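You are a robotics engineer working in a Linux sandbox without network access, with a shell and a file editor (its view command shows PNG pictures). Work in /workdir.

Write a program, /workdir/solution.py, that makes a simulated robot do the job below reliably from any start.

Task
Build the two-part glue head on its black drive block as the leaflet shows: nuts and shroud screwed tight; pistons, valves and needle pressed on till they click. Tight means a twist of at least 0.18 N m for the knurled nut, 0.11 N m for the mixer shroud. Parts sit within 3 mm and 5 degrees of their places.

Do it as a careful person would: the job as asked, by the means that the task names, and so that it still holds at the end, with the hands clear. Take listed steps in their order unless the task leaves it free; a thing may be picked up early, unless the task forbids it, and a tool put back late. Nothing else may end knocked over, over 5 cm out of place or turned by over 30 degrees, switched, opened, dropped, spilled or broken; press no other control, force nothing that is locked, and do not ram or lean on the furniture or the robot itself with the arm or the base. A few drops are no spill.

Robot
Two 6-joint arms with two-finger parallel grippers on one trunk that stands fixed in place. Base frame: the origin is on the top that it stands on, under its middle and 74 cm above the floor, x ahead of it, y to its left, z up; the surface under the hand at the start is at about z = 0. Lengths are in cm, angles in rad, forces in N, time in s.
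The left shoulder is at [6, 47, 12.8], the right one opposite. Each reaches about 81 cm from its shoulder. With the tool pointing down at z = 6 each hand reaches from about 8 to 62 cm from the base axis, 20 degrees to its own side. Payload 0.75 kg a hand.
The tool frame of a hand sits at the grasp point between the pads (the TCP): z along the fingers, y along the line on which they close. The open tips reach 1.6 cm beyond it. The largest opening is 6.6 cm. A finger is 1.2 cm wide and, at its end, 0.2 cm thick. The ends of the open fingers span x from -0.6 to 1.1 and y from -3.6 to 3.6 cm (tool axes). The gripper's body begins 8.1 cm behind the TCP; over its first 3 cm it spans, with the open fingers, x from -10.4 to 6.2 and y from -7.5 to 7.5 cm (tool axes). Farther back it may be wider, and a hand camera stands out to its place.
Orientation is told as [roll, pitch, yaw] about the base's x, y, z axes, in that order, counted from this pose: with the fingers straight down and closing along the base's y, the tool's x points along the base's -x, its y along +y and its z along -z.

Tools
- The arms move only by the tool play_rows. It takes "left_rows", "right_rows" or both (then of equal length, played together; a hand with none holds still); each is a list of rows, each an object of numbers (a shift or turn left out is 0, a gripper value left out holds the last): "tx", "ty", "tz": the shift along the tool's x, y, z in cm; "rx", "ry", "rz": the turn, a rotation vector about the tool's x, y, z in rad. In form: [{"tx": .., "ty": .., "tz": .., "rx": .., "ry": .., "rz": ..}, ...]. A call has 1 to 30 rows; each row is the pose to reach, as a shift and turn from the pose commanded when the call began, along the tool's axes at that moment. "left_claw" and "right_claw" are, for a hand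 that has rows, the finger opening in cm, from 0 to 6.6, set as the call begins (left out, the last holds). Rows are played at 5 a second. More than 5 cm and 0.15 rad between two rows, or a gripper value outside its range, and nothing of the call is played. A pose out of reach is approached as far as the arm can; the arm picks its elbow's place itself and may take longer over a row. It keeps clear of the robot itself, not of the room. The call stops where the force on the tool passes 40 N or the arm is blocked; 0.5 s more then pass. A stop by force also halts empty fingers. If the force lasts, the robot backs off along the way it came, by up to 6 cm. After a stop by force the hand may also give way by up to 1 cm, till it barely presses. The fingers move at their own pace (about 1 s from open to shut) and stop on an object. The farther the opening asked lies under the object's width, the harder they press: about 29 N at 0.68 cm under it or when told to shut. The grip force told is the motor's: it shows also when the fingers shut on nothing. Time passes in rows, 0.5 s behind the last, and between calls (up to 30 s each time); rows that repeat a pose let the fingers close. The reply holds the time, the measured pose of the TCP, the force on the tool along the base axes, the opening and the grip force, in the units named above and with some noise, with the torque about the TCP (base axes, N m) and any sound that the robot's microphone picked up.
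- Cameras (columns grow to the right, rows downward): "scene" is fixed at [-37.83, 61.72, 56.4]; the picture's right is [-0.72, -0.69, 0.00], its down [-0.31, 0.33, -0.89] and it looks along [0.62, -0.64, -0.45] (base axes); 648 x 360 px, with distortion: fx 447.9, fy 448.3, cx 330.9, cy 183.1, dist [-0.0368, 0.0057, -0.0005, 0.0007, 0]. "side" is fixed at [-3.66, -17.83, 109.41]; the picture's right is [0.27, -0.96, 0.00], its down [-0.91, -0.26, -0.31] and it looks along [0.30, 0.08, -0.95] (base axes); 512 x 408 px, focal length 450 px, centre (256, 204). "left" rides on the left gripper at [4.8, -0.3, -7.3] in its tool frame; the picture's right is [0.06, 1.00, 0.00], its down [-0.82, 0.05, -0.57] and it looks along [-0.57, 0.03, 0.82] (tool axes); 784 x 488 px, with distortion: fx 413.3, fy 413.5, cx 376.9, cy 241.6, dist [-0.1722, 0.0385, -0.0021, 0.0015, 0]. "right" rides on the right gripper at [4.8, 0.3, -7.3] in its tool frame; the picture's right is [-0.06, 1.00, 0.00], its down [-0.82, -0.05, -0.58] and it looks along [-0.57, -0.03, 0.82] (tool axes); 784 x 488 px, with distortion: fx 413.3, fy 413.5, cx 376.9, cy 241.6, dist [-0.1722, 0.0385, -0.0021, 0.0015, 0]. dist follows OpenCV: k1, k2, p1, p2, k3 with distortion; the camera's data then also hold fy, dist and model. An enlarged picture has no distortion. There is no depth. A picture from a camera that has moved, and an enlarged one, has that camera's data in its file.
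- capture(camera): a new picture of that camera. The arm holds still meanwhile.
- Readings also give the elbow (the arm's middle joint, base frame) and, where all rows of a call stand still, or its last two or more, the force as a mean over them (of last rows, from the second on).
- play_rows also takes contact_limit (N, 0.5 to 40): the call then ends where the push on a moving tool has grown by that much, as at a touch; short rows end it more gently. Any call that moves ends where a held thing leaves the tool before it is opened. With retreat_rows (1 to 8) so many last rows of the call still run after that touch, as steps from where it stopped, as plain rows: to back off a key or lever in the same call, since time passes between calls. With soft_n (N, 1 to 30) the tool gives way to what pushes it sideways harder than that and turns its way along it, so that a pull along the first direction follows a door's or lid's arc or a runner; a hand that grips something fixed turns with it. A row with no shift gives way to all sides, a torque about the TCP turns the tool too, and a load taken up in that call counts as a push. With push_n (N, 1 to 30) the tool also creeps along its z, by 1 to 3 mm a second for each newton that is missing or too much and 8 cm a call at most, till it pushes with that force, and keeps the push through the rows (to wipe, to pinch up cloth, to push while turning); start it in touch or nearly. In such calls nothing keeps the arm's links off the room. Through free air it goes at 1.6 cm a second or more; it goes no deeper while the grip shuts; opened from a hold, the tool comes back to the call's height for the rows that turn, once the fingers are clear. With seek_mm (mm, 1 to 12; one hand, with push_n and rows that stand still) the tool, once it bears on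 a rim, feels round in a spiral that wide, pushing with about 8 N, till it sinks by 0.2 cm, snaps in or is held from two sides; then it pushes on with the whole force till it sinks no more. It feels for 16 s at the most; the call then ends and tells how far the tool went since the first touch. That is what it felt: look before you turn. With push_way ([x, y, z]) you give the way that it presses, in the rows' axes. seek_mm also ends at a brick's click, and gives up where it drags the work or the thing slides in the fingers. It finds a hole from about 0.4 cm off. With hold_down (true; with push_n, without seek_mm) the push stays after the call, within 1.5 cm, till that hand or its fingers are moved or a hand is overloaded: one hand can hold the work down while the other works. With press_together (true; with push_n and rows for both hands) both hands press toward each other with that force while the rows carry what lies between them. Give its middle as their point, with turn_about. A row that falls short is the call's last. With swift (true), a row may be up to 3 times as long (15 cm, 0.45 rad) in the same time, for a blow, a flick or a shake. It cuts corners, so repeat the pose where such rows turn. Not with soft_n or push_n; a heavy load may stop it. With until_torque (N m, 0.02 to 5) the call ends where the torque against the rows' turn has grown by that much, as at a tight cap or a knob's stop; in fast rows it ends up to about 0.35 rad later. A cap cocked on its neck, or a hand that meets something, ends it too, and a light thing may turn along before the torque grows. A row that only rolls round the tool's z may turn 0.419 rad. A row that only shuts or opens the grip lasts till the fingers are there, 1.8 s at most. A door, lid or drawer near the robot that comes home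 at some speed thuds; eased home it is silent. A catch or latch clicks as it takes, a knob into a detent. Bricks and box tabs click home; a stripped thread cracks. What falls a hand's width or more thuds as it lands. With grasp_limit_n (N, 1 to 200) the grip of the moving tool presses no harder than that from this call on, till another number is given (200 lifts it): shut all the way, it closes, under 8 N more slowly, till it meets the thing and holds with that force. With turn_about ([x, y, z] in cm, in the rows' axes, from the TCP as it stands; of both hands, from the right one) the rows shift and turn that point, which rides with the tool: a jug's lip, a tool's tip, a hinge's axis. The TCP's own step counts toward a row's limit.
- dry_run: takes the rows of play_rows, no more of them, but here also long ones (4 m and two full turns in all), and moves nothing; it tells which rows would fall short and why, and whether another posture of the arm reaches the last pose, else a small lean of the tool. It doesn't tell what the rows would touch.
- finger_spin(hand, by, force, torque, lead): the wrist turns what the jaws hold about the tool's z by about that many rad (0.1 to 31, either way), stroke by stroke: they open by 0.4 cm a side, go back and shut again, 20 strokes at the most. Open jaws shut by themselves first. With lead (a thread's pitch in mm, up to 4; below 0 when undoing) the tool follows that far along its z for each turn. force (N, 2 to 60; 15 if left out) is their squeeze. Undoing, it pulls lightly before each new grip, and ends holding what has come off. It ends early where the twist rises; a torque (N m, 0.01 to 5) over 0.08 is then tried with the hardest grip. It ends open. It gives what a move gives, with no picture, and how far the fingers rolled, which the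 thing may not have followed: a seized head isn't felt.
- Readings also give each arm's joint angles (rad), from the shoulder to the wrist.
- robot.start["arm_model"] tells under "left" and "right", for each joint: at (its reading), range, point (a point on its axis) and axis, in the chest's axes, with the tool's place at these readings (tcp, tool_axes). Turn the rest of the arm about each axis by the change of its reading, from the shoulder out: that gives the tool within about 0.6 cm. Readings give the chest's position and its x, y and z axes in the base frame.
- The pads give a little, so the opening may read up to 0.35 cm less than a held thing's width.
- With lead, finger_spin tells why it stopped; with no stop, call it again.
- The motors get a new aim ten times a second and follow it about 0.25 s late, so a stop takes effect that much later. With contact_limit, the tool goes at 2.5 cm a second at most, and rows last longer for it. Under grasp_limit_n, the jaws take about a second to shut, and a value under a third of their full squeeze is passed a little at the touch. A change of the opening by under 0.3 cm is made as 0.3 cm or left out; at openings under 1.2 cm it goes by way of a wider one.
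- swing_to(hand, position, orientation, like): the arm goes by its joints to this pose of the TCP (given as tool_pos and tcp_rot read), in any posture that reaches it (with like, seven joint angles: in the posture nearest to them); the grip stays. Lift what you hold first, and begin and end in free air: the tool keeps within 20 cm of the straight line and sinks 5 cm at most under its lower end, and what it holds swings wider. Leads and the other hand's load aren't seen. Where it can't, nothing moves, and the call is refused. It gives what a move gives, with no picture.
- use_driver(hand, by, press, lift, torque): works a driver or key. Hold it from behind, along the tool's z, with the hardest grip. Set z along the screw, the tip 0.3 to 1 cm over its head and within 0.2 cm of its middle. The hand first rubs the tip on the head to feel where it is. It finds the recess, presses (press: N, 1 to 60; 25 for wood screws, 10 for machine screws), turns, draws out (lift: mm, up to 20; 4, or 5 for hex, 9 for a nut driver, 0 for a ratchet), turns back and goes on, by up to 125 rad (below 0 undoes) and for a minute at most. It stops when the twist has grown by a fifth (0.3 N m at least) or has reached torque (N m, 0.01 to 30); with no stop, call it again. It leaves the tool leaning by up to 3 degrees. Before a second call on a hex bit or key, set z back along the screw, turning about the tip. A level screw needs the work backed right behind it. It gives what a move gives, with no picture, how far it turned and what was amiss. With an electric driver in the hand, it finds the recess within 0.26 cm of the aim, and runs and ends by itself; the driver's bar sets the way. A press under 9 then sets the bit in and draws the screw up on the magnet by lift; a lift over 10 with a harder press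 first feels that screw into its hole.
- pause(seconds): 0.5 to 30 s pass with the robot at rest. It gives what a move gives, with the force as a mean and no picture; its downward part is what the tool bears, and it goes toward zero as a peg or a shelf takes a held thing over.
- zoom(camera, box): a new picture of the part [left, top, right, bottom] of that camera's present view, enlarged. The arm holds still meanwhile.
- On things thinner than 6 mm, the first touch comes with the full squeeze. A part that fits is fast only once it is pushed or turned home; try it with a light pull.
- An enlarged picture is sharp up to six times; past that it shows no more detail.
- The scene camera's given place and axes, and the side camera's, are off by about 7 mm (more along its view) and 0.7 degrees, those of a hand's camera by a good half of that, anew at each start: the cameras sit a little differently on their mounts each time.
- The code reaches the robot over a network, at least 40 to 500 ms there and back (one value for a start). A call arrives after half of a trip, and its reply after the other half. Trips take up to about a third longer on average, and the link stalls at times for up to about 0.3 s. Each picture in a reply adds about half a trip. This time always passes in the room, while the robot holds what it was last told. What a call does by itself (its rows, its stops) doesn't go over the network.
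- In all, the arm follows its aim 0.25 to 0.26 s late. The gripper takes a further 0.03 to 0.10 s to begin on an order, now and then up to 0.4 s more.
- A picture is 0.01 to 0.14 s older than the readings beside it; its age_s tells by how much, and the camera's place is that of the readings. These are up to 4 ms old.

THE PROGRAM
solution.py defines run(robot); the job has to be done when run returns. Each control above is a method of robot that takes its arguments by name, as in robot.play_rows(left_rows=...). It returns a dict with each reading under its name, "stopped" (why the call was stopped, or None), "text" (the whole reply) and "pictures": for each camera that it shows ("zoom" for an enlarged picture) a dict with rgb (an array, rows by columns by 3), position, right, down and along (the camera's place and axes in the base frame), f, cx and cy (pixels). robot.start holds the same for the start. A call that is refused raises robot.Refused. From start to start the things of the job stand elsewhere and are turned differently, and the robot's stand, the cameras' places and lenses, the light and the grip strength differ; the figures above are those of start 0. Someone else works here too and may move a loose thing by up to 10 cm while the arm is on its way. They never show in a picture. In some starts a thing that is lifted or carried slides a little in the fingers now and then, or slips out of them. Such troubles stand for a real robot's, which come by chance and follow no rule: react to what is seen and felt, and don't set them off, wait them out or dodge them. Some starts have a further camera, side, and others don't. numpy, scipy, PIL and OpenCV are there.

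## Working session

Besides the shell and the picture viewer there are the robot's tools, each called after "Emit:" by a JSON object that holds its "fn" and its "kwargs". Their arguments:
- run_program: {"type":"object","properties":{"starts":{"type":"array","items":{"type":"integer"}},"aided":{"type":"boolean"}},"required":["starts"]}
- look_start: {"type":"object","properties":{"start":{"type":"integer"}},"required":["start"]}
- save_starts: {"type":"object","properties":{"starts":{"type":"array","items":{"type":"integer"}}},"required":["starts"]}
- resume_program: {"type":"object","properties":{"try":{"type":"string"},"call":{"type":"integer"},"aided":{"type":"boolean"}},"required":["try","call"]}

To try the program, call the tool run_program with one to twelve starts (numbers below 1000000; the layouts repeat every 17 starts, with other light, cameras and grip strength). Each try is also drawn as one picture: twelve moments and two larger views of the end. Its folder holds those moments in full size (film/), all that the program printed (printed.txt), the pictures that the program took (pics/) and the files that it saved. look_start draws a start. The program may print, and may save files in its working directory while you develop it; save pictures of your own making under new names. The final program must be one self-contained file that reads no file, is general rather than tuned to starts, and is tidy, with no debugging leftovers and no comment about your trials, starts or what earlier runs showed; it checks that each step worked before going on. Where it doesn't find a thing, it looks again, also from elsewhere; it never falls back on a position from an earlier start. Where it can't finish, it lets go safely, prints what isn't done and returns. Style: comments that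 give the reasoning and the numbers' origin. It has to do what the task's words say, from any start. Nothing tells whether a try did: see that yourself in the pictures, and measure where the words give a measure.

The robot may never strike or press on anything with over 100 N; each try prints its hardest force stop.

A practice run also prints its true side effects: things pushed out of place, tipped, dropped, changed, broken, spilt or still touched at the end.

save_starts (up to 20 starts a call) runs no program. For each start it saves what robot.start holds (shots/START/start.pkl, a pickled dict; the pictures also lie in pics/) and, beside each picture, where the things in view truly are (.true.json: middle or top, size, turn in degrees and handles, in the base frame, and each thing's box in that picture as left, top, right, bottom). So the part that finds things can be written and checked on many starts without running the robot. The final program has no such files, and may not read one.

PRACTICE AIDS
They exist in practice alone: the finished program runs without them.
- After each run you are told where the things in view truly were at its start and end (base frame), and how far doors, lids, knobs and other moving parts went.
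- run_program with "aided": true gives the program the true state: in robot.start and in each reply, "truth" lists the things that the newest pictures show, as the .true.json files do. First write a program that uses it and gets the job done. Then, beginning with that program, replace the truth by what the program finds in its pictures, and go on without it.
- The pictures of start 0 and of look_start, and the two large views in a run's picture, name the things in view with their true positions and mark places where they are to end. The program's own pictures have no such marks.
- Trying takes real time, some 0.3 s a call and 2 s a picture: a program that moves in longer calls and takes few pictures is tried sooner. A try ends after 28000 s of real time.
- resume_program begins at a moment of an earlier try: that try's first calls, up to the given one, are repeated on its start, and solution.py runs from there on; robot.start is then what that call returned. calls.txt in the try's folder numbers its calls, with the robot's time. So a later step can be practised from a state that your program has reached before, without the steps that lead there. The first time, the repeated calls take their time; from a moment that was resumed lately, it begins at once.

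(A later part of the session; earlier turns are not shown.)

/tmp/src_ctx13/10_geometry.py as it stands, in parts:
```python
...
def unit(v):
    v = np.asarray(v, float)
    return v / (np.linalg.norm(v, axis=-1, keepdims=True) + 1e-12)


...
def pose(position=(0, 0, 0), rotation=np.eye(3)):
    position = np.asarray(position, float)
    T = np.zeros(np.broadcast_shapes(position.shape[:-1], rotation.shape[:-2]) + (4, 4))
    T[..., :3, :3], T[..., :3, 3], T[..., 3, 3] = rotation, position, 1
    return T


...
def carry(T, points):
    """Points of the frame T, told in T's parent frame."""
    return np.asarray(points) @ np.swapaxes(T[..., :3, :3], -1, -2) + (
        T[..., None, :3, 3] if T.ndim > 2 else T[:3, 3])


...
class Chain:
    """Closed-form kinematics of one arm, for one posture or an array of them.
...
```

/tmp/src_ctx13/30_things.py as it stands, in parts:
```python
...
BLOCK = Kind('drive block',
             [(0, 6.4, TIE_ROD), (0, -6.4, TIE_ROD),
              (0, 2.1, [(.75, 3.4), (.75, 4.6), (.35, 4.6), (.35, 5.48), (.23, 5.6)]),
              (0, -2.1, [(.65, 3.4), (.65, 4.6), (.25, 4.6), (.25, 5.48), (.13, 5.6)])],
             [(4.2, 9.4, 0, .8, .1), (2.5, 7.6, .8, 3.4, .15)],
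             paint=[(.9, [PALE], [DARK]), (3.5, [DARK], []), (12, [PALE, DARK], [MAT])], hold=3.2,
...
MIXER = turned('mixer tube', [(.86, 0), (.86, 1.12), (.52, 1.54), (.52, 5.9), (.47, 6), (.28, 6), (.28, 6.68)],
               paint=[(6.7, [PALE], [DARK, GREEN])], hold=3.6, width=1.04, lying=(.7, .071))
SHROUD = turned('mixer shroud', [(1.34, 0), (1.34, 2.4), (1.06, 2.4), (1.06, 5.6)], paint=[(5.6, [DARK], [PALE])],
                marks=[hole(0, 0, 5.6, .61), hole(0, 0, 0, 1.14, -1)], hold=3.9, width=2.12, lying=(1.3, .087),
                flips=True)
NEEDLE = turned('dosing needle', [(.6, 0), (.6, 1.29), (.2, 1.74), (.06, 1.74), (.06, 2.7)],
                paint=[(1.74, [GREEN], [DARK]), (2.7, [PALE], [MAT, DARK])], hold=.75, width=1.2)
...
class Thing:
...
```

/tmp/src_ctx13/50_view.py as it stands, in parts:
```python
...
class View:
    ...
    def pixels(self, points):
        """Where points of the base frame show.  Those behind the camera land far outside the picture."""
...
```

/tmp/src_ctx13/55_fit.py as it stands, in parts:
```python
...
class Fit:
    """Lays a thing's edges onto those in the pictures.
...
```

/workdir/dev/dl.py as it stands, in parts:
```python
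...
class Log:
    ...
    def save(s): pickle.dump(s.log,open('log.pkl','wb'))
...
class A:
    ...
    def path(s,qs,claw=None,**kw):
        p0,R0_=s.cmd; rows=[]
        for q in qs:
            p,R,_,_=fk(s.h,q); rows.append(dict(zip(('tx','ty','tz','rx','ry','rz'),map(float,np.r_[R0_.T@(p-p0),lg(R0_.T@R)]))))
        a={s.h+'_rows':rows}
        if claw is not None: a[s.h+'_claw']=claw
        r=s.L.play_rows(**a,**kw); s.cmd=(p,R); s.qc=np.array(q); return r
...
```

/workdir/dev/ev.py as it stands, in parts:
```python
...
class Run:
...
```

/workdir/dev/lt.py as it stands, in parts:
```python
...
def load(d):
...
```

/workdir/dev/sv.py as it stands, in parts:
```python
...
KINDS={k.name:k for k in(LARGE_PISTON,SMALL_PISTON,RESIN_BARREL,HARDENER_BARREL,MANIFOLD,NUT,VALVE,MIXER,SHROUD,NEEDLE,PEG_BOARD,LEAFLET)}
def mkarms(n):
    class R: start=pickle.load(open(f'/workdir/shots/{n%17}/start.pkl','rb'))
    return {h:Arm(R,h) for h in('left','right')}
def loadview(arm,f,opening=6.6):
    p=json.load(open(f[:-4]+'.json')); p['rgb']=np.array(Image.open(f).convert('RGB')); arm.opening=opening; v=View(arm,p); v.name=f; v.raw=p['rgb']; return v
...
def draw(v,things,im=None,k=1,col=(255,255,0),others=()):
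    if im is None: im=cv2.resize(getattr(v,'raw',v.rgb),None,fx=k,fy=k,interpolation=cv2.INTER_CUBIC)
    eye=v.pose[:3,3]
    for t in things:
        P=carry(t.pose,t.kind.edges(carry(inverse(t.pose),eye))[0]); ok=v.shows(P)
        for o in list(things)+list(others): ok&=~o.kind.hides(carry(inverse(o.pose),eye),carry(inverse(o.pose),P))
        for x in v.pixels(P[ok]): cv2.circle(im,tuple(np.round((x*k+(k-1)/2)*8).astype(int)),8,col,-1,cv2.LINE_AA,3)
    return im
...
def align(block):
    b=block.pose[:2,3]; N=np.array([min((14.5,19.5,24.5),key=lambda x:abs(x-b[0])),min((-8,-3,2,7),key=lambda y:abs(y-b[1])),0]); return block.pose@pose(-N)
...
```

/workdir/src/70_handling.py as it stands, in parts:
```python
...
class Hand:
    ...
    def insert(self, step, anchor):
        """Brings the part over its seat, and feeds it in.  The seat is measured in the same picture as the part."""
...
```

```bash
cd /workdir && cat > dev/slides.py <<'EOF'
"""how things really slide in the fingers"""
from ev import *
rows=[]; tot={}
for d in sorted(sum((glob.glob('/workdir/runs/'+p) for p in sys.argv[1].split()),[])):
    if not os.path.exists(d+'/events.pkl'): continue
    E,calls=pickle.load(open(d+'/events.pkl','rb')); last=None
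    for e in E:
        if e[0]=='before': last='take'
        if e[0]!='in hand' or not e[1]['truth']: continue
        first=last=='take'; last=None
        if not first: continue
        K=KINDS[e[2]['kind']]; B=next(Thing(BLOCK,p) for k,p in e[1]['things'] if k=='drive block'); A=align(B)
        m=Thing(K,e[2]['pose']).middle; p=Thing(K,e[2]['prior']).middle
        t=[carry(A,np.array(o['centre'])) for o in e[1]['truth'] if o['name']==K.name]
        if not t: continue
        t=min(t,key=lambda x:np.linalg.norm(x-m)); R=e[2]['frame'][:3,:3]; tot[K.name]=tot.get(K.name,0)+1
        wide=e[2]['play'][0]>.2
        if wide or np.linalg.norm(t-p)>.4:
            print('%-14s %4d %-8s %s q %.2f lean %3.0f'%(os.path.basename(d),e[1]['n'],K.name[:8],'W' if wide else '-',e[2]['quality'],np.degrees(np.arccos(-R[2,2]))*np.sign(R[2,0])),'fit',(m-p)@R,'true',(t-p)@R,'world',t-p,'BAD' if np.linalg.norm((m-t)[:2])>.3 else '')
print(tot)
EOF
cd dev && OMP_NUM_THREADS=1 python3 slides.py '03[2-68]_* 04[1-4]*' | cut -c1-170
```

```text
032_start34     582 dosing n W q 0.37 lean -68 fit [-0.42  0.02 -0.08] true [ 1.02 -0.03  0.59] world [-0.14  0.09 -1.17] 
032_start34     613 dosing n - q 0.42 lean -68 fit [ 0.02 -0.02  0.01] true [1.15 0.   0.5 ] world [-0.    0.03 -1.26] 
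032_start34     641 dosing n - q 0.38 lean -68 fit [ 0.04 -0.01 -0.01] true [ 1.09 -0.04  0.56] world [-0.05  0.11 -1.22] 
032_start36      94 large pi W q 0.65 lean  35 fit [-0.03  0.03  0.1 ] true [ 0.06  0.06 -0.09] world [0.03 0.06 0.11] 
032_start37     455 check va W q 0.65 lean  45 fit [-0.01  0.    0.68] true [-0.02 -0.03  0.12] world [-0.07 -0.03 -0.09] BAD
032_start40     460 check va W q 0.68 lean  45 fit [ 0.06 -0.03  0.55] true [ 0.12 -0.05 -0.15] world [ 0.03 -0.05  0.19] BAD
032_start42     517 dosing n W q 0.71 lean -37 fit [ 0.32 -0.01 -0.4 ] true [ 0.2  -0.05 -0.36] world [-0.17  0.33  0.17] 
032_start43     344 check va W q 0.67 lean  35 fit [ 0.03 -0.02  0.45] true [-0.02 -0.03 -0.1 ] world [ 0.01 -0.08  0.07] BAD
033_start46     600 dosing n - q 0.69 lean -68 fit [-0.08  0.04  0.01] true [-0.42 -0.01 -0.07] world [-0.08  0.04  0.41] 
033_start50     411 check va W q 0.67 lean  45 fit [-0.07 -0.01  0.6 ] true [-0.07 -0.05 -0.06] world [ 0.08 -0.07 -0.01] BAD
033_start51     341 check va W q 0.66 lean  46 fit [-0.13  0.01  0.72] true [-0.08  0.14  0.07] world [ 0.09  0.11 -0.1 ] BAD
033_start55     201 manifold W q 0.58 lean  -1 fit [ 0.07 -0.    0.94] true [ 0.1  -0.11  0.83] world [ 0.11 -0.09 -0.83] 
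033_start55     524 dosing n - q 0.56 lean  -1 fit [ 0.33 -0.01  0.04] true [ 0.42 -0.19  0.08] world [-0.25 -0.38 -0.09] 
033_start56     352 check va W q 0.58 lean -46 fit [ 0.03 -0.05  0.76] true [0.07 0.07 0.57] world [-0.35  0.12 -0.45] 
033_start56     371 check va W q 0.67 lean  44 fit [-0.03 -0.07  0.67] true [-0.03  0.06 -0.05] world [ 0.08 -0.02  0.02] BAD
033_start56     415 check va W q 0.67 lean  45 fit [-0.05 -0.08  0.71] true [ 0.17 -0.17  0.24] world [-0.08 -0.33 -0.05] 
033_start57     142 resin ba W q 0.64 lean  12 fit [-0.26 -0.01  1.  ] true [-0.23 -0.07  0.81] world [ 0.08  0.03 -0.84] 
033_start57     364 check va W q 0.37 lean -55 fit [-1.31  0.    0.66] true [-1.25  0.05  1.  ] world [-1.17  0.98  0.46] 
035_start59     366 check va W q 0.67 lean  35 fit [ 0.25 -0.04  0.43] true [ 0.23 -0.04  0.04] world [-0.14  0.17  0.1 ] 
035_start59     417 check va - q 0.63 lean  -0 fit [ 0.05 -0.04 -0.17] true [ 0.07 -0.02 -0.45] world [ 0.03 -0.07  0.44] 
035_start61     379 check va W q 0.65 lean  35 fit [ 0.17 -0.02  0.38] true [ 0.12 -0.03 -0.05] world [-0.04  0.06  0.11] 
035_start61     529 dosing n W q 0.76 lean -68 fit [-0.03 -0.02 -0.05] true [-0.16  0.02  0.02] world [-0.07  0.04  0.14] 
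035_start63     372 check va W q 0.62 lean  36 fit [ 0.1  -0.01  0.48] true [ 0.15 -0.07 -0.07] world [ 0.03 -0.1   0.15] 
036_start60     333 check va W q 0.67 lean  35 fit [-0.06 -0.01  0.23] true [-0.14  0.02 -0.12] world [ 0.11 -0.16  0.02] 
036_start69     358 check va - q 0.62 lean -53 fit [ 0.05 -0.01  0.12] true [-0.2  -0.05  0.35] world [ 0.23  0.33 -0.05] BAD
036_start73     194 manifold - q 0.51 lean   1 fit [-0.1   0.02  0.61] true [-0.11  0.02  0.44] world [ 0.02 -0.11 -0.44] 
036_start73     362 check va W q 0.67 lean  35 fit [0.16 0.01 0.6 ] true [0.19 0.09 0.07] world [-0.09  0.2   0.06] 
036_start73     404 check va W q 0.65 lean  45 fit [ 0.01 -0.    0.71] true [ 0.16 -0.11  0.08] world [-0.04 -0.2   0.06] BAD
036_start75     307 check va W q 0.67 lean  45 fit [-0.06 -0.04  0.58] true [-0.06  0.01 -0.04] world [ 0.01 -0.07 -0.01] BAD
036_start76     518 dosing n W q 0.70 lean -37 fit [-0.12 -0.01  0.23] true [-0.3  -0.05 -0.03] world [ 0.02 -0.23  0.21] 
036_start78     181 manifold W q 0.49 lean   0 fit [-0.07  0.01  0.62] true [ 0.03 -0.02  0.42] world [-0.02  0.03 -0.42] 
036_start78     397 check va W q 0.62 lean  35 fit [ 0.11 -0.02  0.39] true [ 0.02  0.05 -0.16] world [ 0.06 -0.07  0.14] BAD
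036_start78     549 dosing n W q 0.68 lean -67 fit [-0.08 -0.02  0.09] true [-0.18 -0.01  0.12] world [-0.13  0.12  0.12] 
041_start101    416 check va W q 0.65 lean  44 fit [0.14 0.   0.58] true [ 0.08 -0.14 -0.11] world [-0.02 -0.14  0.14] BAD
041_start103    368 check va W q 0.63 lean  45 fit [-0.01  0.03  0.74] true [0.08 0.05 0.18] world [-0.11  0.16 -0.07] BAD
041_start103    411 check va W q 0.63 lean  36 fit [ 0.11 -0.03  0.47] true [ 0.02  0.01 -0.16] world [ 0.02 -0.07  0.15] BAD
041_start93     388 check va W q 0.28 lean   0 fit [-0.78 -0.08  0.89] true [-0.81  0.02 -1.2 ] world [0.11 0.8  1.2 ] 
041_start93     411 check va - q 0.20 lean   1 fit [-0.26 -0.01  0.06] true [-0.77 -0.06 -1.39] world [0.19 0.77 1.38] BAD
041_start93     617 check va W q 0.65 lean -53 fit [ 0.17 -0.01  0.12] true [ 0.05 -0.02  0.29] world [ 0.12  0.16 -0.22] 
041_start93     635 check va W q 0.75 lean  35 fit [ 0.4  -0.02  0.56] true [ 0.16 -0.1   0.05] world [ 0.03 -0.18  0.05] BAD
041_start94     360 check va W q 0.65 lean  35 fit [0.18 0.01 0.52] true [ 0.04  0.02 -0.03] world [0.01 0.02 0.04] BAD
041_start98     436 check va - q 0.28 lean  -0 fit [ 0.04 -0.01  0.12] true [ 0.45  0.02 -1.55] world [-0.01  0.45  1.55] BAD
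041_start98     470 check va W q 0.29 lean   1 fit [-0.63  0.01  0.78] true [ 0.13  0.08 -1.46] world [-0.08 -0.13  1.46] BAD
041_start98     492 check va W q 0.31 lean   0 fit [-0.46 -0.02  0.59] true [-0.49 -0.02 -1.45] world [-0.11  0.49  1.44] 
041_start98     545 check va - q 0.27 lean -56 fit [-0.11 -0.01  0.05] true [-1.61  0.04 -1.1 ] world [-0.02 -0.02  1.95] 
041_start98     567 check va W q 0.64 lean  36 fit [0.11 0.01 0.11] true [ 0.13 -0.02  0.17] world [-0.12  0.17 -0.06] 
042_start30     120 check va W q 0.64 lean  35 fit [0.03 0.01 0.3 ] true [0.03 0.09 0.01] world [0.03 0.09 0.01] 
042_start45     334 check va W q 0.26 lean  -0 fit [ 0.27 -0.01  0.14] true [ 0.43 -0.09 -1.49] world [ 0.01 -0.45  1.48] 
042_start46     109 check va W q 0.65 lean  45 fit [ 0.06 -0.02  0.62] true [0.17 0.13 0.08] world [0.11 0.18 0.06] BAD
042_start56     173 check va W q 0.67 lean  45 fit [-0.06 -0.07  0.69] true [-0.01 -0.    0.  ] world [-0.   -0.01 -0.01] BAD
042_start70     114 check va W q 0.61 lean  45 fit [0.13 0.01 0.6 ] true [0.1  0.14 0.1 ] world [-0.02  0.2   0.  ] BAD
042_start73     145 check va W q 0.67 lean  35 fit [0.1  0.03 0.64] true [-0.   -0.01  0.13] world [-0.06  0.04 -0.11] BAD
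043_start14     263 check va W q 0.63 lean  45 fit [ 0.02 -0.    0.61] true [ 0.   -0.09  0.04] world [ 0.07 -0.06 -0.03] BAD
043_start14     306 check va W q 0.67 lean  45 fit [-0.03 -0.02  0.69] true [ 0.03 -0.2   0.  ] world [-0.02 -0.2   0.02] BAD
043_start30     311 check va W q 0.66 lean  34 fit [0.12 0.02 0.23] true [ 0.11  0.07 -0.05] world [-0.    0.09  0.1 ] 
043_start70     245 check va W q 0.64 lean  35 fit [ 0.14 -0.02  0.23] true [0.13 0.12 0.01] world [-0.01  0.16  0.06] 
043_start73     268 check va W q 0.67 lean  35 fit [0.1  0.02 0.65] true [0.06 0.09 0.13] world [-0.04  0.15 -0.07] BAD
043_start73     328 check va W q 0.65 lean  46 fit [ 0.06 -0.03  0.64] true [ 0.29 -0.11  0.03] world [-0.08 -0.24  0.19] 
044_start107    360 check va W q 0.64 lean  36 fit [0.28 0.04 0.44] true [ 0.23  0.02 -0.02] world [-0.12  0.13  0.15] BAD
044_start108    366 check va - q 0.72 lean -55 fit [0.09 0.   0.  ] true [-0.4  -0.03  0.04] world [-0.17  0.21  0.31] BAD
044_start108    554 dosing n - q 0.69 lean -68 fit [-0.07 -0.06  0.03] true [-0.5   0.03  0.06] world [-0.18 -0.17  0.44] 
044_start108    647 dosing n - q 0.56 lean -68 fit [ 0.06 -0.05  0.11] true [-0.34  0.08  0.21] world [-0.02 -0.33  0.24] 
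044_start108    686 dosing n W q 0.53 lean   3 fit [-0.65 -0.08  0.97] true [-0.28 -0.13 -0.03] world [0.25 0.19 0.02] BAD
044_start108    777 dosing n - q 0.58 lean -68 fit [-0.11 -0.07  0.09] true [-0.53 -0.01  0.18] world [-0.3  -0.22  0.42] 
044_start109     83 dosing n W q 0.76 lean -55 fit [ 0.09 -0.02 -0.3 ] true [ 0.04 -0.06 -0.14] world [ 0.08 -0.13  0.05] 
044_start110    622 dosing n W q 0.66 lean -38 fit [ 0.39  0.   -0.29] true [ 0.2  -0.11 -0.1 ] world [-0.17  0.17 -0.04] 
044_start111    326 check va - q 0.58 lean -68 fit [0.09 0.01 0.02] true [-0.35 -0.22  0.04] world [0.13 0.24 0.31] 
044_start111    578 dosing n W q 0.58 lean -68 fit [-0.41  0.01  0.64] true [-0.43  0.04  0.07] world [-0.22  0.04  0.37] BAD
044_start111    650 dosing n W q 0.61 lean -67 fit [-0.44  0.    0.61] true [-0.57 -0.02  0.14] world [-0.3   0.19  0.47] BAD
044_start113    231 knurled  W q 0.90 lean  45 fit [0.06 0.01 0.13] true [ 0.17  0.   -0.06] world [-0.07  0.02  0.16] 
044_start115    200 manifold W q 0.50 lean  -1 fit [-0.11 -0.    0.64] true [-0.06 -0.04  0.52] world [ 0.03  0.07 -0.52] 
044_start115    450 check va W q 0.68 lean  45 fit [ 0.02 -0.03  0.67] true [ 0.01 -0.02 -0.07] world [ 0.02 -0.04  0.05] BAD
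{'mixer tube': 79, 'large piston': 73, 'small piston': 73, 'resin barrel': 73, 'hardener barrel': 73, 'manifold': 97, 'knurled nut': 169, 'check valve': 507, 'mixer shrou
```

```bash
cd /workdir && cat > dev/inhand.py <<'EOF'
"""collect all in-hand pictures with truth"""
from ev import *
ARMS=mkarms(0)
def getview(rec):
    run,n,f,st,e=rec[:5]; a=ARMS[st['side']]; a.true=Chain(a.side); a.true.offsets,a.true.upper,a.true.fore,a.true.shoulder=st['true']; a.mount=st['mount']
    v=loadview(a,f,st['opening']); v.things=[Thing(KINDS[k],p) for k,p in st['things']]; v.truth=st['truth']; return v
def true_middle(rec):
    run,n,f,st,e=rec[:5]; K=KINDS[e['kind']]; A=align(next(Thing(BLOCK,p) for k,p in st['things'] if k=='drive block'))
    t=[(carry(A,np.array(o['centre'])),o['tilt']) for o in st['truth'] if o['name']==K.name]; p=Thing(K,e['prior']).middle
    return min(t,key=lambda x:np.linalg.norm(x[0]-p)) if t else None
if __name__=='__main__':
    out=[]
    for d in sorted(sum((glob.glob('/workdir/runs/'+p) for p in sys.argv[1].split()),[])):
        if not os.path.exists(d+'/events.pkl'): continue
        r=Run(os.path.basename(d)); first=False
        for e in r.E:
            if e[0]=='before': first=True
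            if e[0]!='in hand' or not e[1]['truth'] or e[1]['n'] not in r.files: continue
            rec=(os.path.basename(d),e[1]['n'],r.files[e[1]['n']],e[1],e[2],first); first=False
            if true_middle(rec): out.append(rec)
    pickle.dump(out,open('/workdir/dev/inhand.pkl','wb')); print(len(out))
EOF
cd dev && OMP_NUM_THREADS=1 python3 inhand.py '03[2-689]_* 04[0-4]*'
cat > /tmp/g.py <<'EOF'
import sys; sys.path.insert(0,'/workdir/dev')
from inhand import *
D=pickle.load(open('/workdir/dev/inhand.pkl','rb'))
for rec in D:
    e=rec[4]
    if e['play'][0]<.2 or not rec[5]: continue
    v=getview(rec); K=KINDS[e['kind']]; part=Thing(K,e['prior']); t,tilt=true_middle(rec); s=unit(part.middle-v.pose[:3,3])
    fits=[Fit(part,[v],e['frame'],p,starts=n) for p,n in (([.15,.05,.1,.015,.02,.015],32),([.4,.05,.55,.015,.02,.015],128),([.35,.05,.45,.015,.22,.015],128))]
    print('%-13s %3d %-8s'%(rec[0],rec[1],K.name[:8]),' | '.join('q %.2f a %2.0f mv %5.2f err %5.2f %4.2f t%3.0f'%(f.quality,f.amount,(Thing(K,f.pose).middle-part.middle)@s,(Thing(K,f.pose).middle-t)@s,np.linalg.norm(np.cross(Thing(K,f.pose).middle-t,s)),np.degrees(f.motion[4])) for f in fits),tilt)
EOF
OMP_NUM_THREADS=1 python3 /tmp/g.py
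```

```text
1808
032_start34   582 dosing n q 0.32 a 41 mv  0.02 err  0.00 1.19 t -0 | q 0.37 a 37 mv  0.14 err  0.12 1.59 t  0 | q 0.37 a 37 mv  0.13 err  0.11 1.58 t  1 173
032_start36    94 large pi q 0.59 a 46 mv  0.18 err  0.29 0.07 t -2 | q 0.59 a 46 mv  0.20 err  0.31 0.07 t -2 | q 0.65 a 50 mv  0.11 err  0.21 0.05 t -6 9
032_start37   455 check va q 0.55 a 63 mv  0.05 err -0.06 0.08 t -1 | q 0.54 a 64 mv  0.09 err -0.02 0.08 t -1 | q 0.65 a 41 mv  0.59 err  0.48 0.29 t 13 1
032_start40   460 check va q 0.58 a 60 mv -0.05 err  0.14 0.06 t -3 | q 0.57 a 60 mv -0.04 err  0.15 0.05 t -3 | q 0.68 a 36 mv  0.44 err  0.63 0.32 t 10 2
032_start42   517 dosing n q 0.63 a 30 mv -0.34 err  0.06 0.09 t  0 | q 0.71 a 30 mv -0.51 err -0.10 0.10 t  1 | q 0.73 a 29 mv -0.51 err -0.11 0.11 t  2 89
032_start43   344 check va q 0.62 a 37 mv  0.10 err  0.17 0.10 t  0 | q 0.62 a 36 mv  0.30 err  0.37 0.12 t  1 | q 0.67 a 39 mv  0.38 err  0.45 0.30 t  8 1
033_start50   411 check va q 0.58 a 62 mv -0.00 err  0.01 0.05 t -2 | q 0.57 a 62 mv -0.01 err  0.01 0.05 t -2 | q 0.67 a 41 mv  0.55 err  0.56 0.35 t 11 2
033_start51   341 check va q 0.60 a 63 mv  0.08 err -0.01 0.13 t -1 | q 0.59 a 64 mv  0.13 err  0.04 0.13 t -2 | q 0.66 a 38 mv  0.69 err  0.60 0.30 t 12 2
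033_start55   201 manifold q 0.19 a 223 mv  0.13 err -0.50 0.41 t  1 | q 0.58 a 221 mv  0.73 err  0.11 0.12 t  1 | q 0.58 a 221 mv  0.73 err  0.11 0.12 t  1 0
033_start56   352 check va q 0.38 a 51 mv  0.13 err -0.33 0.43 t  0 | q 0.37 a 51 mv  0.35 err -0.12 0.43 t -0 | q 0.58 a 40 mv  0.65 err  0.18 0.13 t 19 63
033_start56   371 check va q 0.58 a 62 mv  0.04 err  0.07 0.11 t -2 | q 0.57 a 62 mv  0.08 err  0.11 0.10 t -2 | q 0.67 a 37 mv  0.60 err  0.63 0.38 t 10 2
033_start56   415 check va q 0.58 a 60 mv  0.07 err -0.06 0.29 t -1 | q 0.59 a 60 mv  0.11 err -0.02 0.29 t -1 | q 0.67 a 37 mv  0.64 err  0.51 0.12 t 11 0
033_start57   142 resin ba q 0.24 a 77 mv -0.02 err -0.84 0.21 t  1 | q 0.58 a 81 mv  1.06 err  0.24 0.10 t  3 | q 0.64 a 84 mv  1.00 err  0.18 0.08 t  4 5
033_start57   364 check va q 0.20 a 73 mv  0.26 err -1.14 0.45 t -1 | q 0.28 a 68 mv  1.14 err -0.26 0.12 t -0 | q 0.37 a 73 mv  1.11 err -0.29 0.19 t-20 54
035_start59   366 check va q 0.60 a 36 mv  0.07 err  0.15 0.13 t  0 | q 0.60 a 36 mv  0.17 err  0.24 0.12 t  1 | q 0.67 a 38 mv  0.25 err  0.33 0.21 t 14 1
035_start61   379 check va q 0.59 a 39 mv  0.09 err  0.19 0.02 t  1 | q 0.59 a 39 mv  0.17 err  0.26 0.03 t  1 | q 0.65 a 42 mv  0.26 err  0.36 0.24 t 10 0
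035_start61   529 dosing n q 0.72 a 36 mv  0.00 err -0.10 0.11 t -1 | q 0.72 a 36 mv  0.01 err -0.09 0.11 t -1 | q 0.76 a 39 mv -0.03 err -0.13 0.09 t -4 1
035_start63   372 check va q 0.55 a 56 mv -0.03 err  0.10 0.18 t -1 | q 0.55 a 45 mv  0.17 err  0.29 0.13 t  1 | q 0.62 a 43 mv  0.40 err  0.52 0.20 t 12 0
036_start60   333 check va q 0.62 a 38 mv  0.05 err  0.10 0.03 t  1 | q 0.61 a 38 mv  0.06 err  0.11 0.03 t  1 | q 0.67 a 41 mv  0.24 err  0.29 0.23 t 10 3
036_start73   362 check va q 0.59 a 36 mv  0.13 err  0.16 0.13 t  0 | q 0.60 a 36 mv  0.34 err  0.37 0.11 t  1 | q 0.67 a 38 mv  0.45 err  0.48 0.24 t 13 0
036_start73   404 check va q 0.56 a 67 mv  0.00 err  0.01 0.25 t -0 | q 0.56 a 67 mv  0.01 err  0.01 0.24 t -0 | q 0.65 a 40 mv  0.62 err  0.62 0.21 t 13 1
036_start75   307 check va q 0.55 a 61 mv  0.05 err  0.06 0.01 t -1 | q 0.55 a 61 mv  0.07 err  0.09 0.01 t -1 | q 0.67 a 37 mv  0.54 err  0.55 0.30 t 11 0
036_start76   518 dosing n q 0.61 a 30 mv  0.07 err -0.03 0.12 t  1 | q 0.54 a 28 mv  0.65 err  0.55 0.22 t  2 | q 0.70 a 26 mv  0.26 err  0.16 0.28 t  9 92
036_start78   181 manifold q 0.39 a 229 mv  0.51 err  0.19 0.02 t  0 | q 0.49 a 226 mv  0.54 err  0.23 0.04 t  1 | q 0.49 a 226 mv  0.54 err  0.23 0.04 t  1 1
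036_start78   397 check va q 0.55 a 41 mv  0.16 err  0.30 0.06 t  1 | q 0.56 a 41 mv  0.22 err  0.37 0.06 t  1 | q 0.62 a 43 mv  0.29 err  0.43 0.35 t 15 0
036_start78   549 dosing n q 0.63 a 37 mv  0.05 err -0.15 0.10 t -1 | q 0.64 a 37 mv  0.12 err -0.08 0.11 t -1 | q 0.68 a 40 mv  0.12 err -0.08 0.07 t -6 1
039_start0    555 check va q 0.54 a 42 mv -0.53 err  0.47 0.12 t  1 | q 0.74 a 44 mv -0.84 err  0.16 0.07 t -1 | q 0.71 a 62 mv -0.96 err  0.04 0.10 t -6 6
039_start11   435 check va q 0.62 a 38 mv  0.11 err  0.10 0.12 t  0 | q 0.62 a 38 mv  0.21 err  0.21 0.13 t  1 | q 0.67 a 40 mv  0.29 err  0.29 0.34 t 10 0
039_start13   521 check va q 0.57 a 62 mv  0.05 err  0.07 0.03 t -1 | q 0.57 a 62 mv  0.09 err  0.11 0.03 t -1 | q 0.67 a 37 mv  0.62 err  0.64 0.35 t 12 1
039_start2    521 check va q 0.62 a 60 mv  0.04 err -0.02 0.19 t -1 | q 0.61 a 60 mv  0.06 err  0.00 0.19 t -1 | q 0.67 a 41 mv  0.59 err  0.53 0.32 t 11 1
039_start6    114 large pi q 0.59 a 48 mv -0.39 err  0.36 0.16 t -1 | q 0.60 a 48 mv -0.41 err  0.34 0.16 t -1 | q 0.71 a 47 mv -0.50 err  0.25 0.06 t-11 13
039_start6    660 check va q 0.62 a 59 mv  0.04 err  0.02 0.12 t -1 | q 0.58 a 59 mv  0.11 err  0.08 0.12 t -1 | q 0.67 a 40 mv  0.58 err  0.56 0.31 t 11 1
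040_start4    174 small pi q 0.11 a 59 mv -0.00 err -0.06 0.25 t  0 | q 0.24 a 57 mv -1.45 err -1.50 0.40 t  0 | q 0.21 a 74 mv -1.49 err -1.54 0.35 t  9 1
040_start4    203 small pi q 0.02 a 53 mv  0.08 err -0.04 0.21 t -0 | q 0.15 a 57 mv -1.12 err -1.24 0.52 t  0 | q 0.14 a 58 mv -0.66 err -0.77 0.43 t  3 0
040_start4    226 small pi q 0.12 a 59 mv  0.02 err -0.10 0.32 t -0 | q 0.28 a 57 mv -1.43 err -1.55 0.32 t  0 | q 0.14 a 76 mv -1.63 err -1.75 0.24 t 15 1
040_start4    246 small pi q 0.13 a 53 mv  0.12 err  0.18 0.16 t -0 | q 0.22 a 56 mv -1.29 err -1.23 0.61 t -0 | q 0.14 a 53 mv  0.19 err  0.24 0.43 t -2 1
040_start4    763 mixer tu q 0.47 a 93 mv  0.12 err  0.02 0.11 t  0 | q 0.47 a 93 mv  0.15 err  0.05 0.11 t  0 | q 0.52 a 92 mv  0.26 err  0.17 0.18 t -1 0
040_start5    230 manifold q 0.20 a 214 mv  0.24 err -0.30 0.29 t  1 | q 0.53 a 212 mv  0.68 err  0.13 0.10 t  0 | q 0.53 a 212 mv  0.68 err  0.13 0.10 t  0 0
040_start5    441 check va q 0.52 a 57 mv -0.09 err  0.42 0.19 t -1 | q 0.52 a 57 mv -0.08 err  0.42 0.19 t -1 | q 0.73 a 71 mv -0.52 err -0.02 0.11 t-10 10
040_start7     73 dosing n q 0.54 a 31 mv  0.09 err  0.05 0.16 t  0 | q 0.54 a 31 mv  0.13 err  0.08 0.16 t  0 | q 0.61 a 30 mv -0.06 err -0.10 0.19 t  5 93
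040_start7    488 check va q 0.62 a 62 mv -0.03 err  0.02 0.09 t -1 | q 0.62 a 62 mv -0.03 err  0.02 0.09 t -1 | q 0.68 a 39 mv  0.57 err  0.62 0.41 t 13 1
040_start9    620 check va q 0.60 a 61 mv  0.07 err  0.04 0.23 t  5 | q 0.60 a 61 mv  0.09 err  0.06 0.23 t  5 | q 0.66 a 42 mv  0.49 err  0.46 0.24 t 17 6
041_start101  416 check va q 0.56 a 62 mv -0.04 err  0.09 0.14 t -0 | q 0.54 a 62 mv -0.04 err  0.10 0.14 t -0 | q 0.65 a 41 mv  0.45 err  0.58 0.40 t 14 1
041_start103  368 check va q 0.54 a 63 mv  0.08 err -0.04 0.14 t -1 | q 0.53 a 64 mv  0.11 err -0.01 0.14 t -1 | q 0.63 a 42 mv  0.64 err  0.52 0.21 t 11 1
041_start103  411 check va q 0.59 a 57 mv -0.08 err  0.07 0.05 t -2 | q 0.59 a 57 mv -0.11 err  0.05 0.05 t -1 | q 0.63 a 45 mv  0.38 err  0.54 0.34 t 14 1
041_start93   388 check va q 0.23 a 76 mv -0.11 err  0.64 1.09 t -1 | q 0.28 a 67 mv  1.13 err  1.89 0.90 t  0 | q 0.27 a 38 mv  0.63 err  1.38 0.70 t-17 44
041_start93   617 check va q 0.55 a 89 mv -0.05 err -0.29 0.04 t -4 | q 0.48 a 86 mv -0.00 err -0.25 0.10 t -1 | q 0.65 a 89 mv  0.04 err -0.20 0.04 t -6 82
041_start93   635 check va q 0.68 a 40 mv  0.07 err  0.09 0.10 t  1 | q 0.69 a 39 mv  0.14 err  0.16 0.09 t  1 | q 0.75 a 41 mv  0.33 err  0.36 0.44 t 21 2
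041_start94   360 check va q 0.57 a 40 mv  0.18 err  0.22 0.06 t  1 | q 0.59 a 40 mv  0.28 err  0.32 0.07 t  1 | q 0.65 a 42 mv  0.39 err  0.43 0.37 t 13 0
041_start98   470 check va q 0.23 a 76 mv -0.16 err  1.22 0.69 t -1 | q 0.29 a 68 mv  0.97 err  2.36 0.21 t -2 | q 0.11 a 81 mv -0.78 err  0.61 0.96 t  9 48
041_start98   492 check va q 0.27 a 71 mv  0.17 err  1.31 0.81 t  0 | q 0.31 a 68 mv  0.72 err  1.86 0.83 t  1 | q 0.35 a 41 mv  0.43 err  1.57 0.58 t-17 45
041_start98   567 check va q 0.57 a 70 mv -0.07 err -0.18 0.09 t  3 | q 0.57 a 70 mv -0.07 err -0.18 0.09 t  3 | q 0.64 a 71 mv  0.06 err -0.05 0.05 t  8 78
042_start30   120 check va q 0.58 a 55 mv -0.00 err -0.01 0.14 t -1 | q 0.57 a 56 mv -0.00 err -0.01 0.14 t -1 | q 0.64 a 42 mv  0.26 err  0.26 0.15 t  7 2
042_start45   334 check va q 0.21 a 76 mv -0.18 err  1.34 0.42 t  0 | q 0.24 a 68 mv  0.84 err  2.36 0.20 t -0 | q 0.26 a 79 mv  0.00 err  1.52 0.60 t 20 71
042_start46   109 check va q 0.56 a 62 mv -0.02 err -0.01 0.22 t -1 | q 0.56 a 62 mv -0.03 err -0.02 0.22 t -1 | q 0.65 a 39 mv  0.50 err  0.51 0.25 t 13 1
042_start56   173 check va q 0.59 a 57 mv  0.12 err  0.12 0.05 t  1 | q 0.57 a 57 mv  0.22 err  0.21 0.05 t  1 | q 0.67 a 40 mv  0.63 err  0.62 0.30 t 13 2
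042_start70   114 check va q 0.51 a 63 mv  0.05 err  0.01 0.19 t  2 | q 0.51 a 63 mv  0.08 err  0.04 0.19 t  2 | q 0.61 a 48 mv  0.46 err  0.42 0.31 t 16 3
042_start73   145 check va q 0.58 a 36 mv  0.18 err  0.06 0.04 t  0 | q 0.60 a 35 mv  0.44 err  0.32 0.04 t  1 | q 0.67 a 35 mv  0.52 err  0.40 0.33 t 14 3
043_start14   263 check va q 0.58 a 65 mv  0.06 err  0.02 0.08 t -0 | q 0.57 a 65 mv  0.08 err  0.05 0.08 t -0 | q 0.63 a 41 mv  0.52 err  0.48 0.31 t 11 0
043_start14   306 check va q 0.60 a 60 mv  0.02 err  0.04 0.19 t -1 | q 0.60 a 60 mv  0.04 err  0.06 0.19 t -1 | q 0.67 a 39 mv  0.61 err  0.62 0.35 t 12 1
043_start30   311 check va q 0.61 a 44 mv -0.04 err  0.04 0.14 t -0 | q 0.63 a 44 mv -0.05 err  0.03 0.14 t -0 | q 0.66 a 44 mv  0.17 err  0.25 0.14 t 10 0
043_start70   245 check va q 0.58 a 47 mv  0.06 err  0.11 0.18 t  0 | q 0.58 a 47 mv  0.08 err  0.13 0.17 t  1 | q 0.64 a 48 mv  0.13 err  0.18 0.19 t  9 1
043_start73   268 check va q 0.58 a 36 mv  0.18 err  0.09 0.07 t -0 | q 0.61 a 35 mv  0.44 err  0.35 0.07 t  1 | q 0.67 a 38 mv  0.53 err  0.44 0.28 t 10 2
043_start73   328 check va q 0.57 a 67 mv -0.02 err  0.09 0.27 t -0 | q 0.57 a 67 mv -0.02 err  0.09 0.27 t  0 | q 0.65 a 39 mv  0.54 err  0.65 0.13 t 13 1
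044_start107  360 check va q 0.54 a 50 mv -0.05 err  0.06 0.10 t -1 | q 0.59 a 43 mv  0.05 err  0.16 0.06 t  1 | q 0.64 a 45 mv  0.28 err  0.39 0.24 t 12 1
044_start108  686 dosing n q 0.46 a 38 mv  0.07 err -0.05 0.28 t -0 | q 0.53 a 35 mv  1.17 err  1.04 0.22 t -1 | q 0.53 a 35 mv  1.10 err  0.97 0.22 t -5 90
044_start109   83 dosing n q 0.70 a 21 mv -0.15 err -0.01 0.04 t  0 | q 0.76 a 22 mv -0.31 err -0.16 0.05 t  0 | q 0.77 a 22 mv -0.29 err -0.15 0.05 t  3 95
044_start110  622 dosing n q 0.55 a 31 mv -0.19 err -0.01 0.12 t -1 | q 0.61 a 31 mv -0.41 err -0.23 0.11 t  2 | q 0.66 a 31 mv -0.44 err -0.27 0.13 t  4 92
044_start111  578 dosing n q 0.45 a 34 mv  0.12 err -0.17 0.37 t  1 | q 0.58 a 32 mv  0.76 err  0.47 0.34 t  0 | q 0.57 a 32 mv  0.73 err  0.44 0.34 t  0 4
044_start111  650 dosing n q 0.50 a 34 mv  0.10 err -0.34 0.36 t -0 | q 0.61 a 32 mv  0.75 err  0.32 0.37 t -0 | q 0.59 a 35 mv  0.69 err  0.26 0.31 t -7 3
044_start113  231 knurled  q 0.85 a 39 mv  0.01 err  0.15 0.03 t -0 | q 0.86 a 38 mv  0.01 err  0.15 0.03 t -0 | q 0.90 a 35 mv  0.07 err  0.22 0.01 t  2 0
044_start115  200 manifold q 0.32 a 219 mv  0.52 err  0.06 0.02 t -1 | q 0.50 a 218 mv  0.60 err  0.13 0.04 t  1 | q 0.50 a 218 mv  0.60 err  0.13 0.04 t  1 0
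044_start115  450 check va q 0.57 a 61 mv  0.07 err  0.14 0.04 t -0 | q 0.57 a 61 mv  0.11 err  0.17 0.04 t -1 | q 0.68 a 37 mv  0.57 err  0.64 0.37 t 13 1
```

```bash
cd /workdir && cat > /tmp/g.py <<'EOF'
import sys; sys.path.insert(0,'/workdir/dev')
from inhand import *
D=pickle.load(open('/workdir/dev/inhand.pkl','rb'))
ims=[]
for run,n in ('044_start111',578),('044_start108',554),('044_start112',502),('035_start70',557):
    rec=next(r for r in D if r[0]==run and r[1]==n); e=rec[4]; v=getview(rec); part=Thing(NEEDLE,e['prior'])
    f=Fit(part,[v],e['frame'],[.15,.05,.1,.015,.02,.015],starts=32)
    M=next(t for t in v.things if t.kind is MIXER); S=next(t for t in v.things if t.kind is SHROUD)
    k=4; c=v.pixels(part.middle)*k
    raw=cv2.resize(v.raw,None,fx=k,fy=k,interpolation=cv2.INTER_CUBIC); raw=(255*(raw/255)**.6).astype(np.uint8)
    im=draw(v,[Thing(NEEDLE,f.pose),M,S],im=raw.copy(),k=k)
    x=int(c[0]); ims.append(im[:1040,x-170:x+170])
Image.fromarray(np.concatenate(ims,1)).save('/tmp/a.png')
EOF
OMP_NUM_THREADS=1 python3 /tmp/g.py
```

```text
(no output)
```

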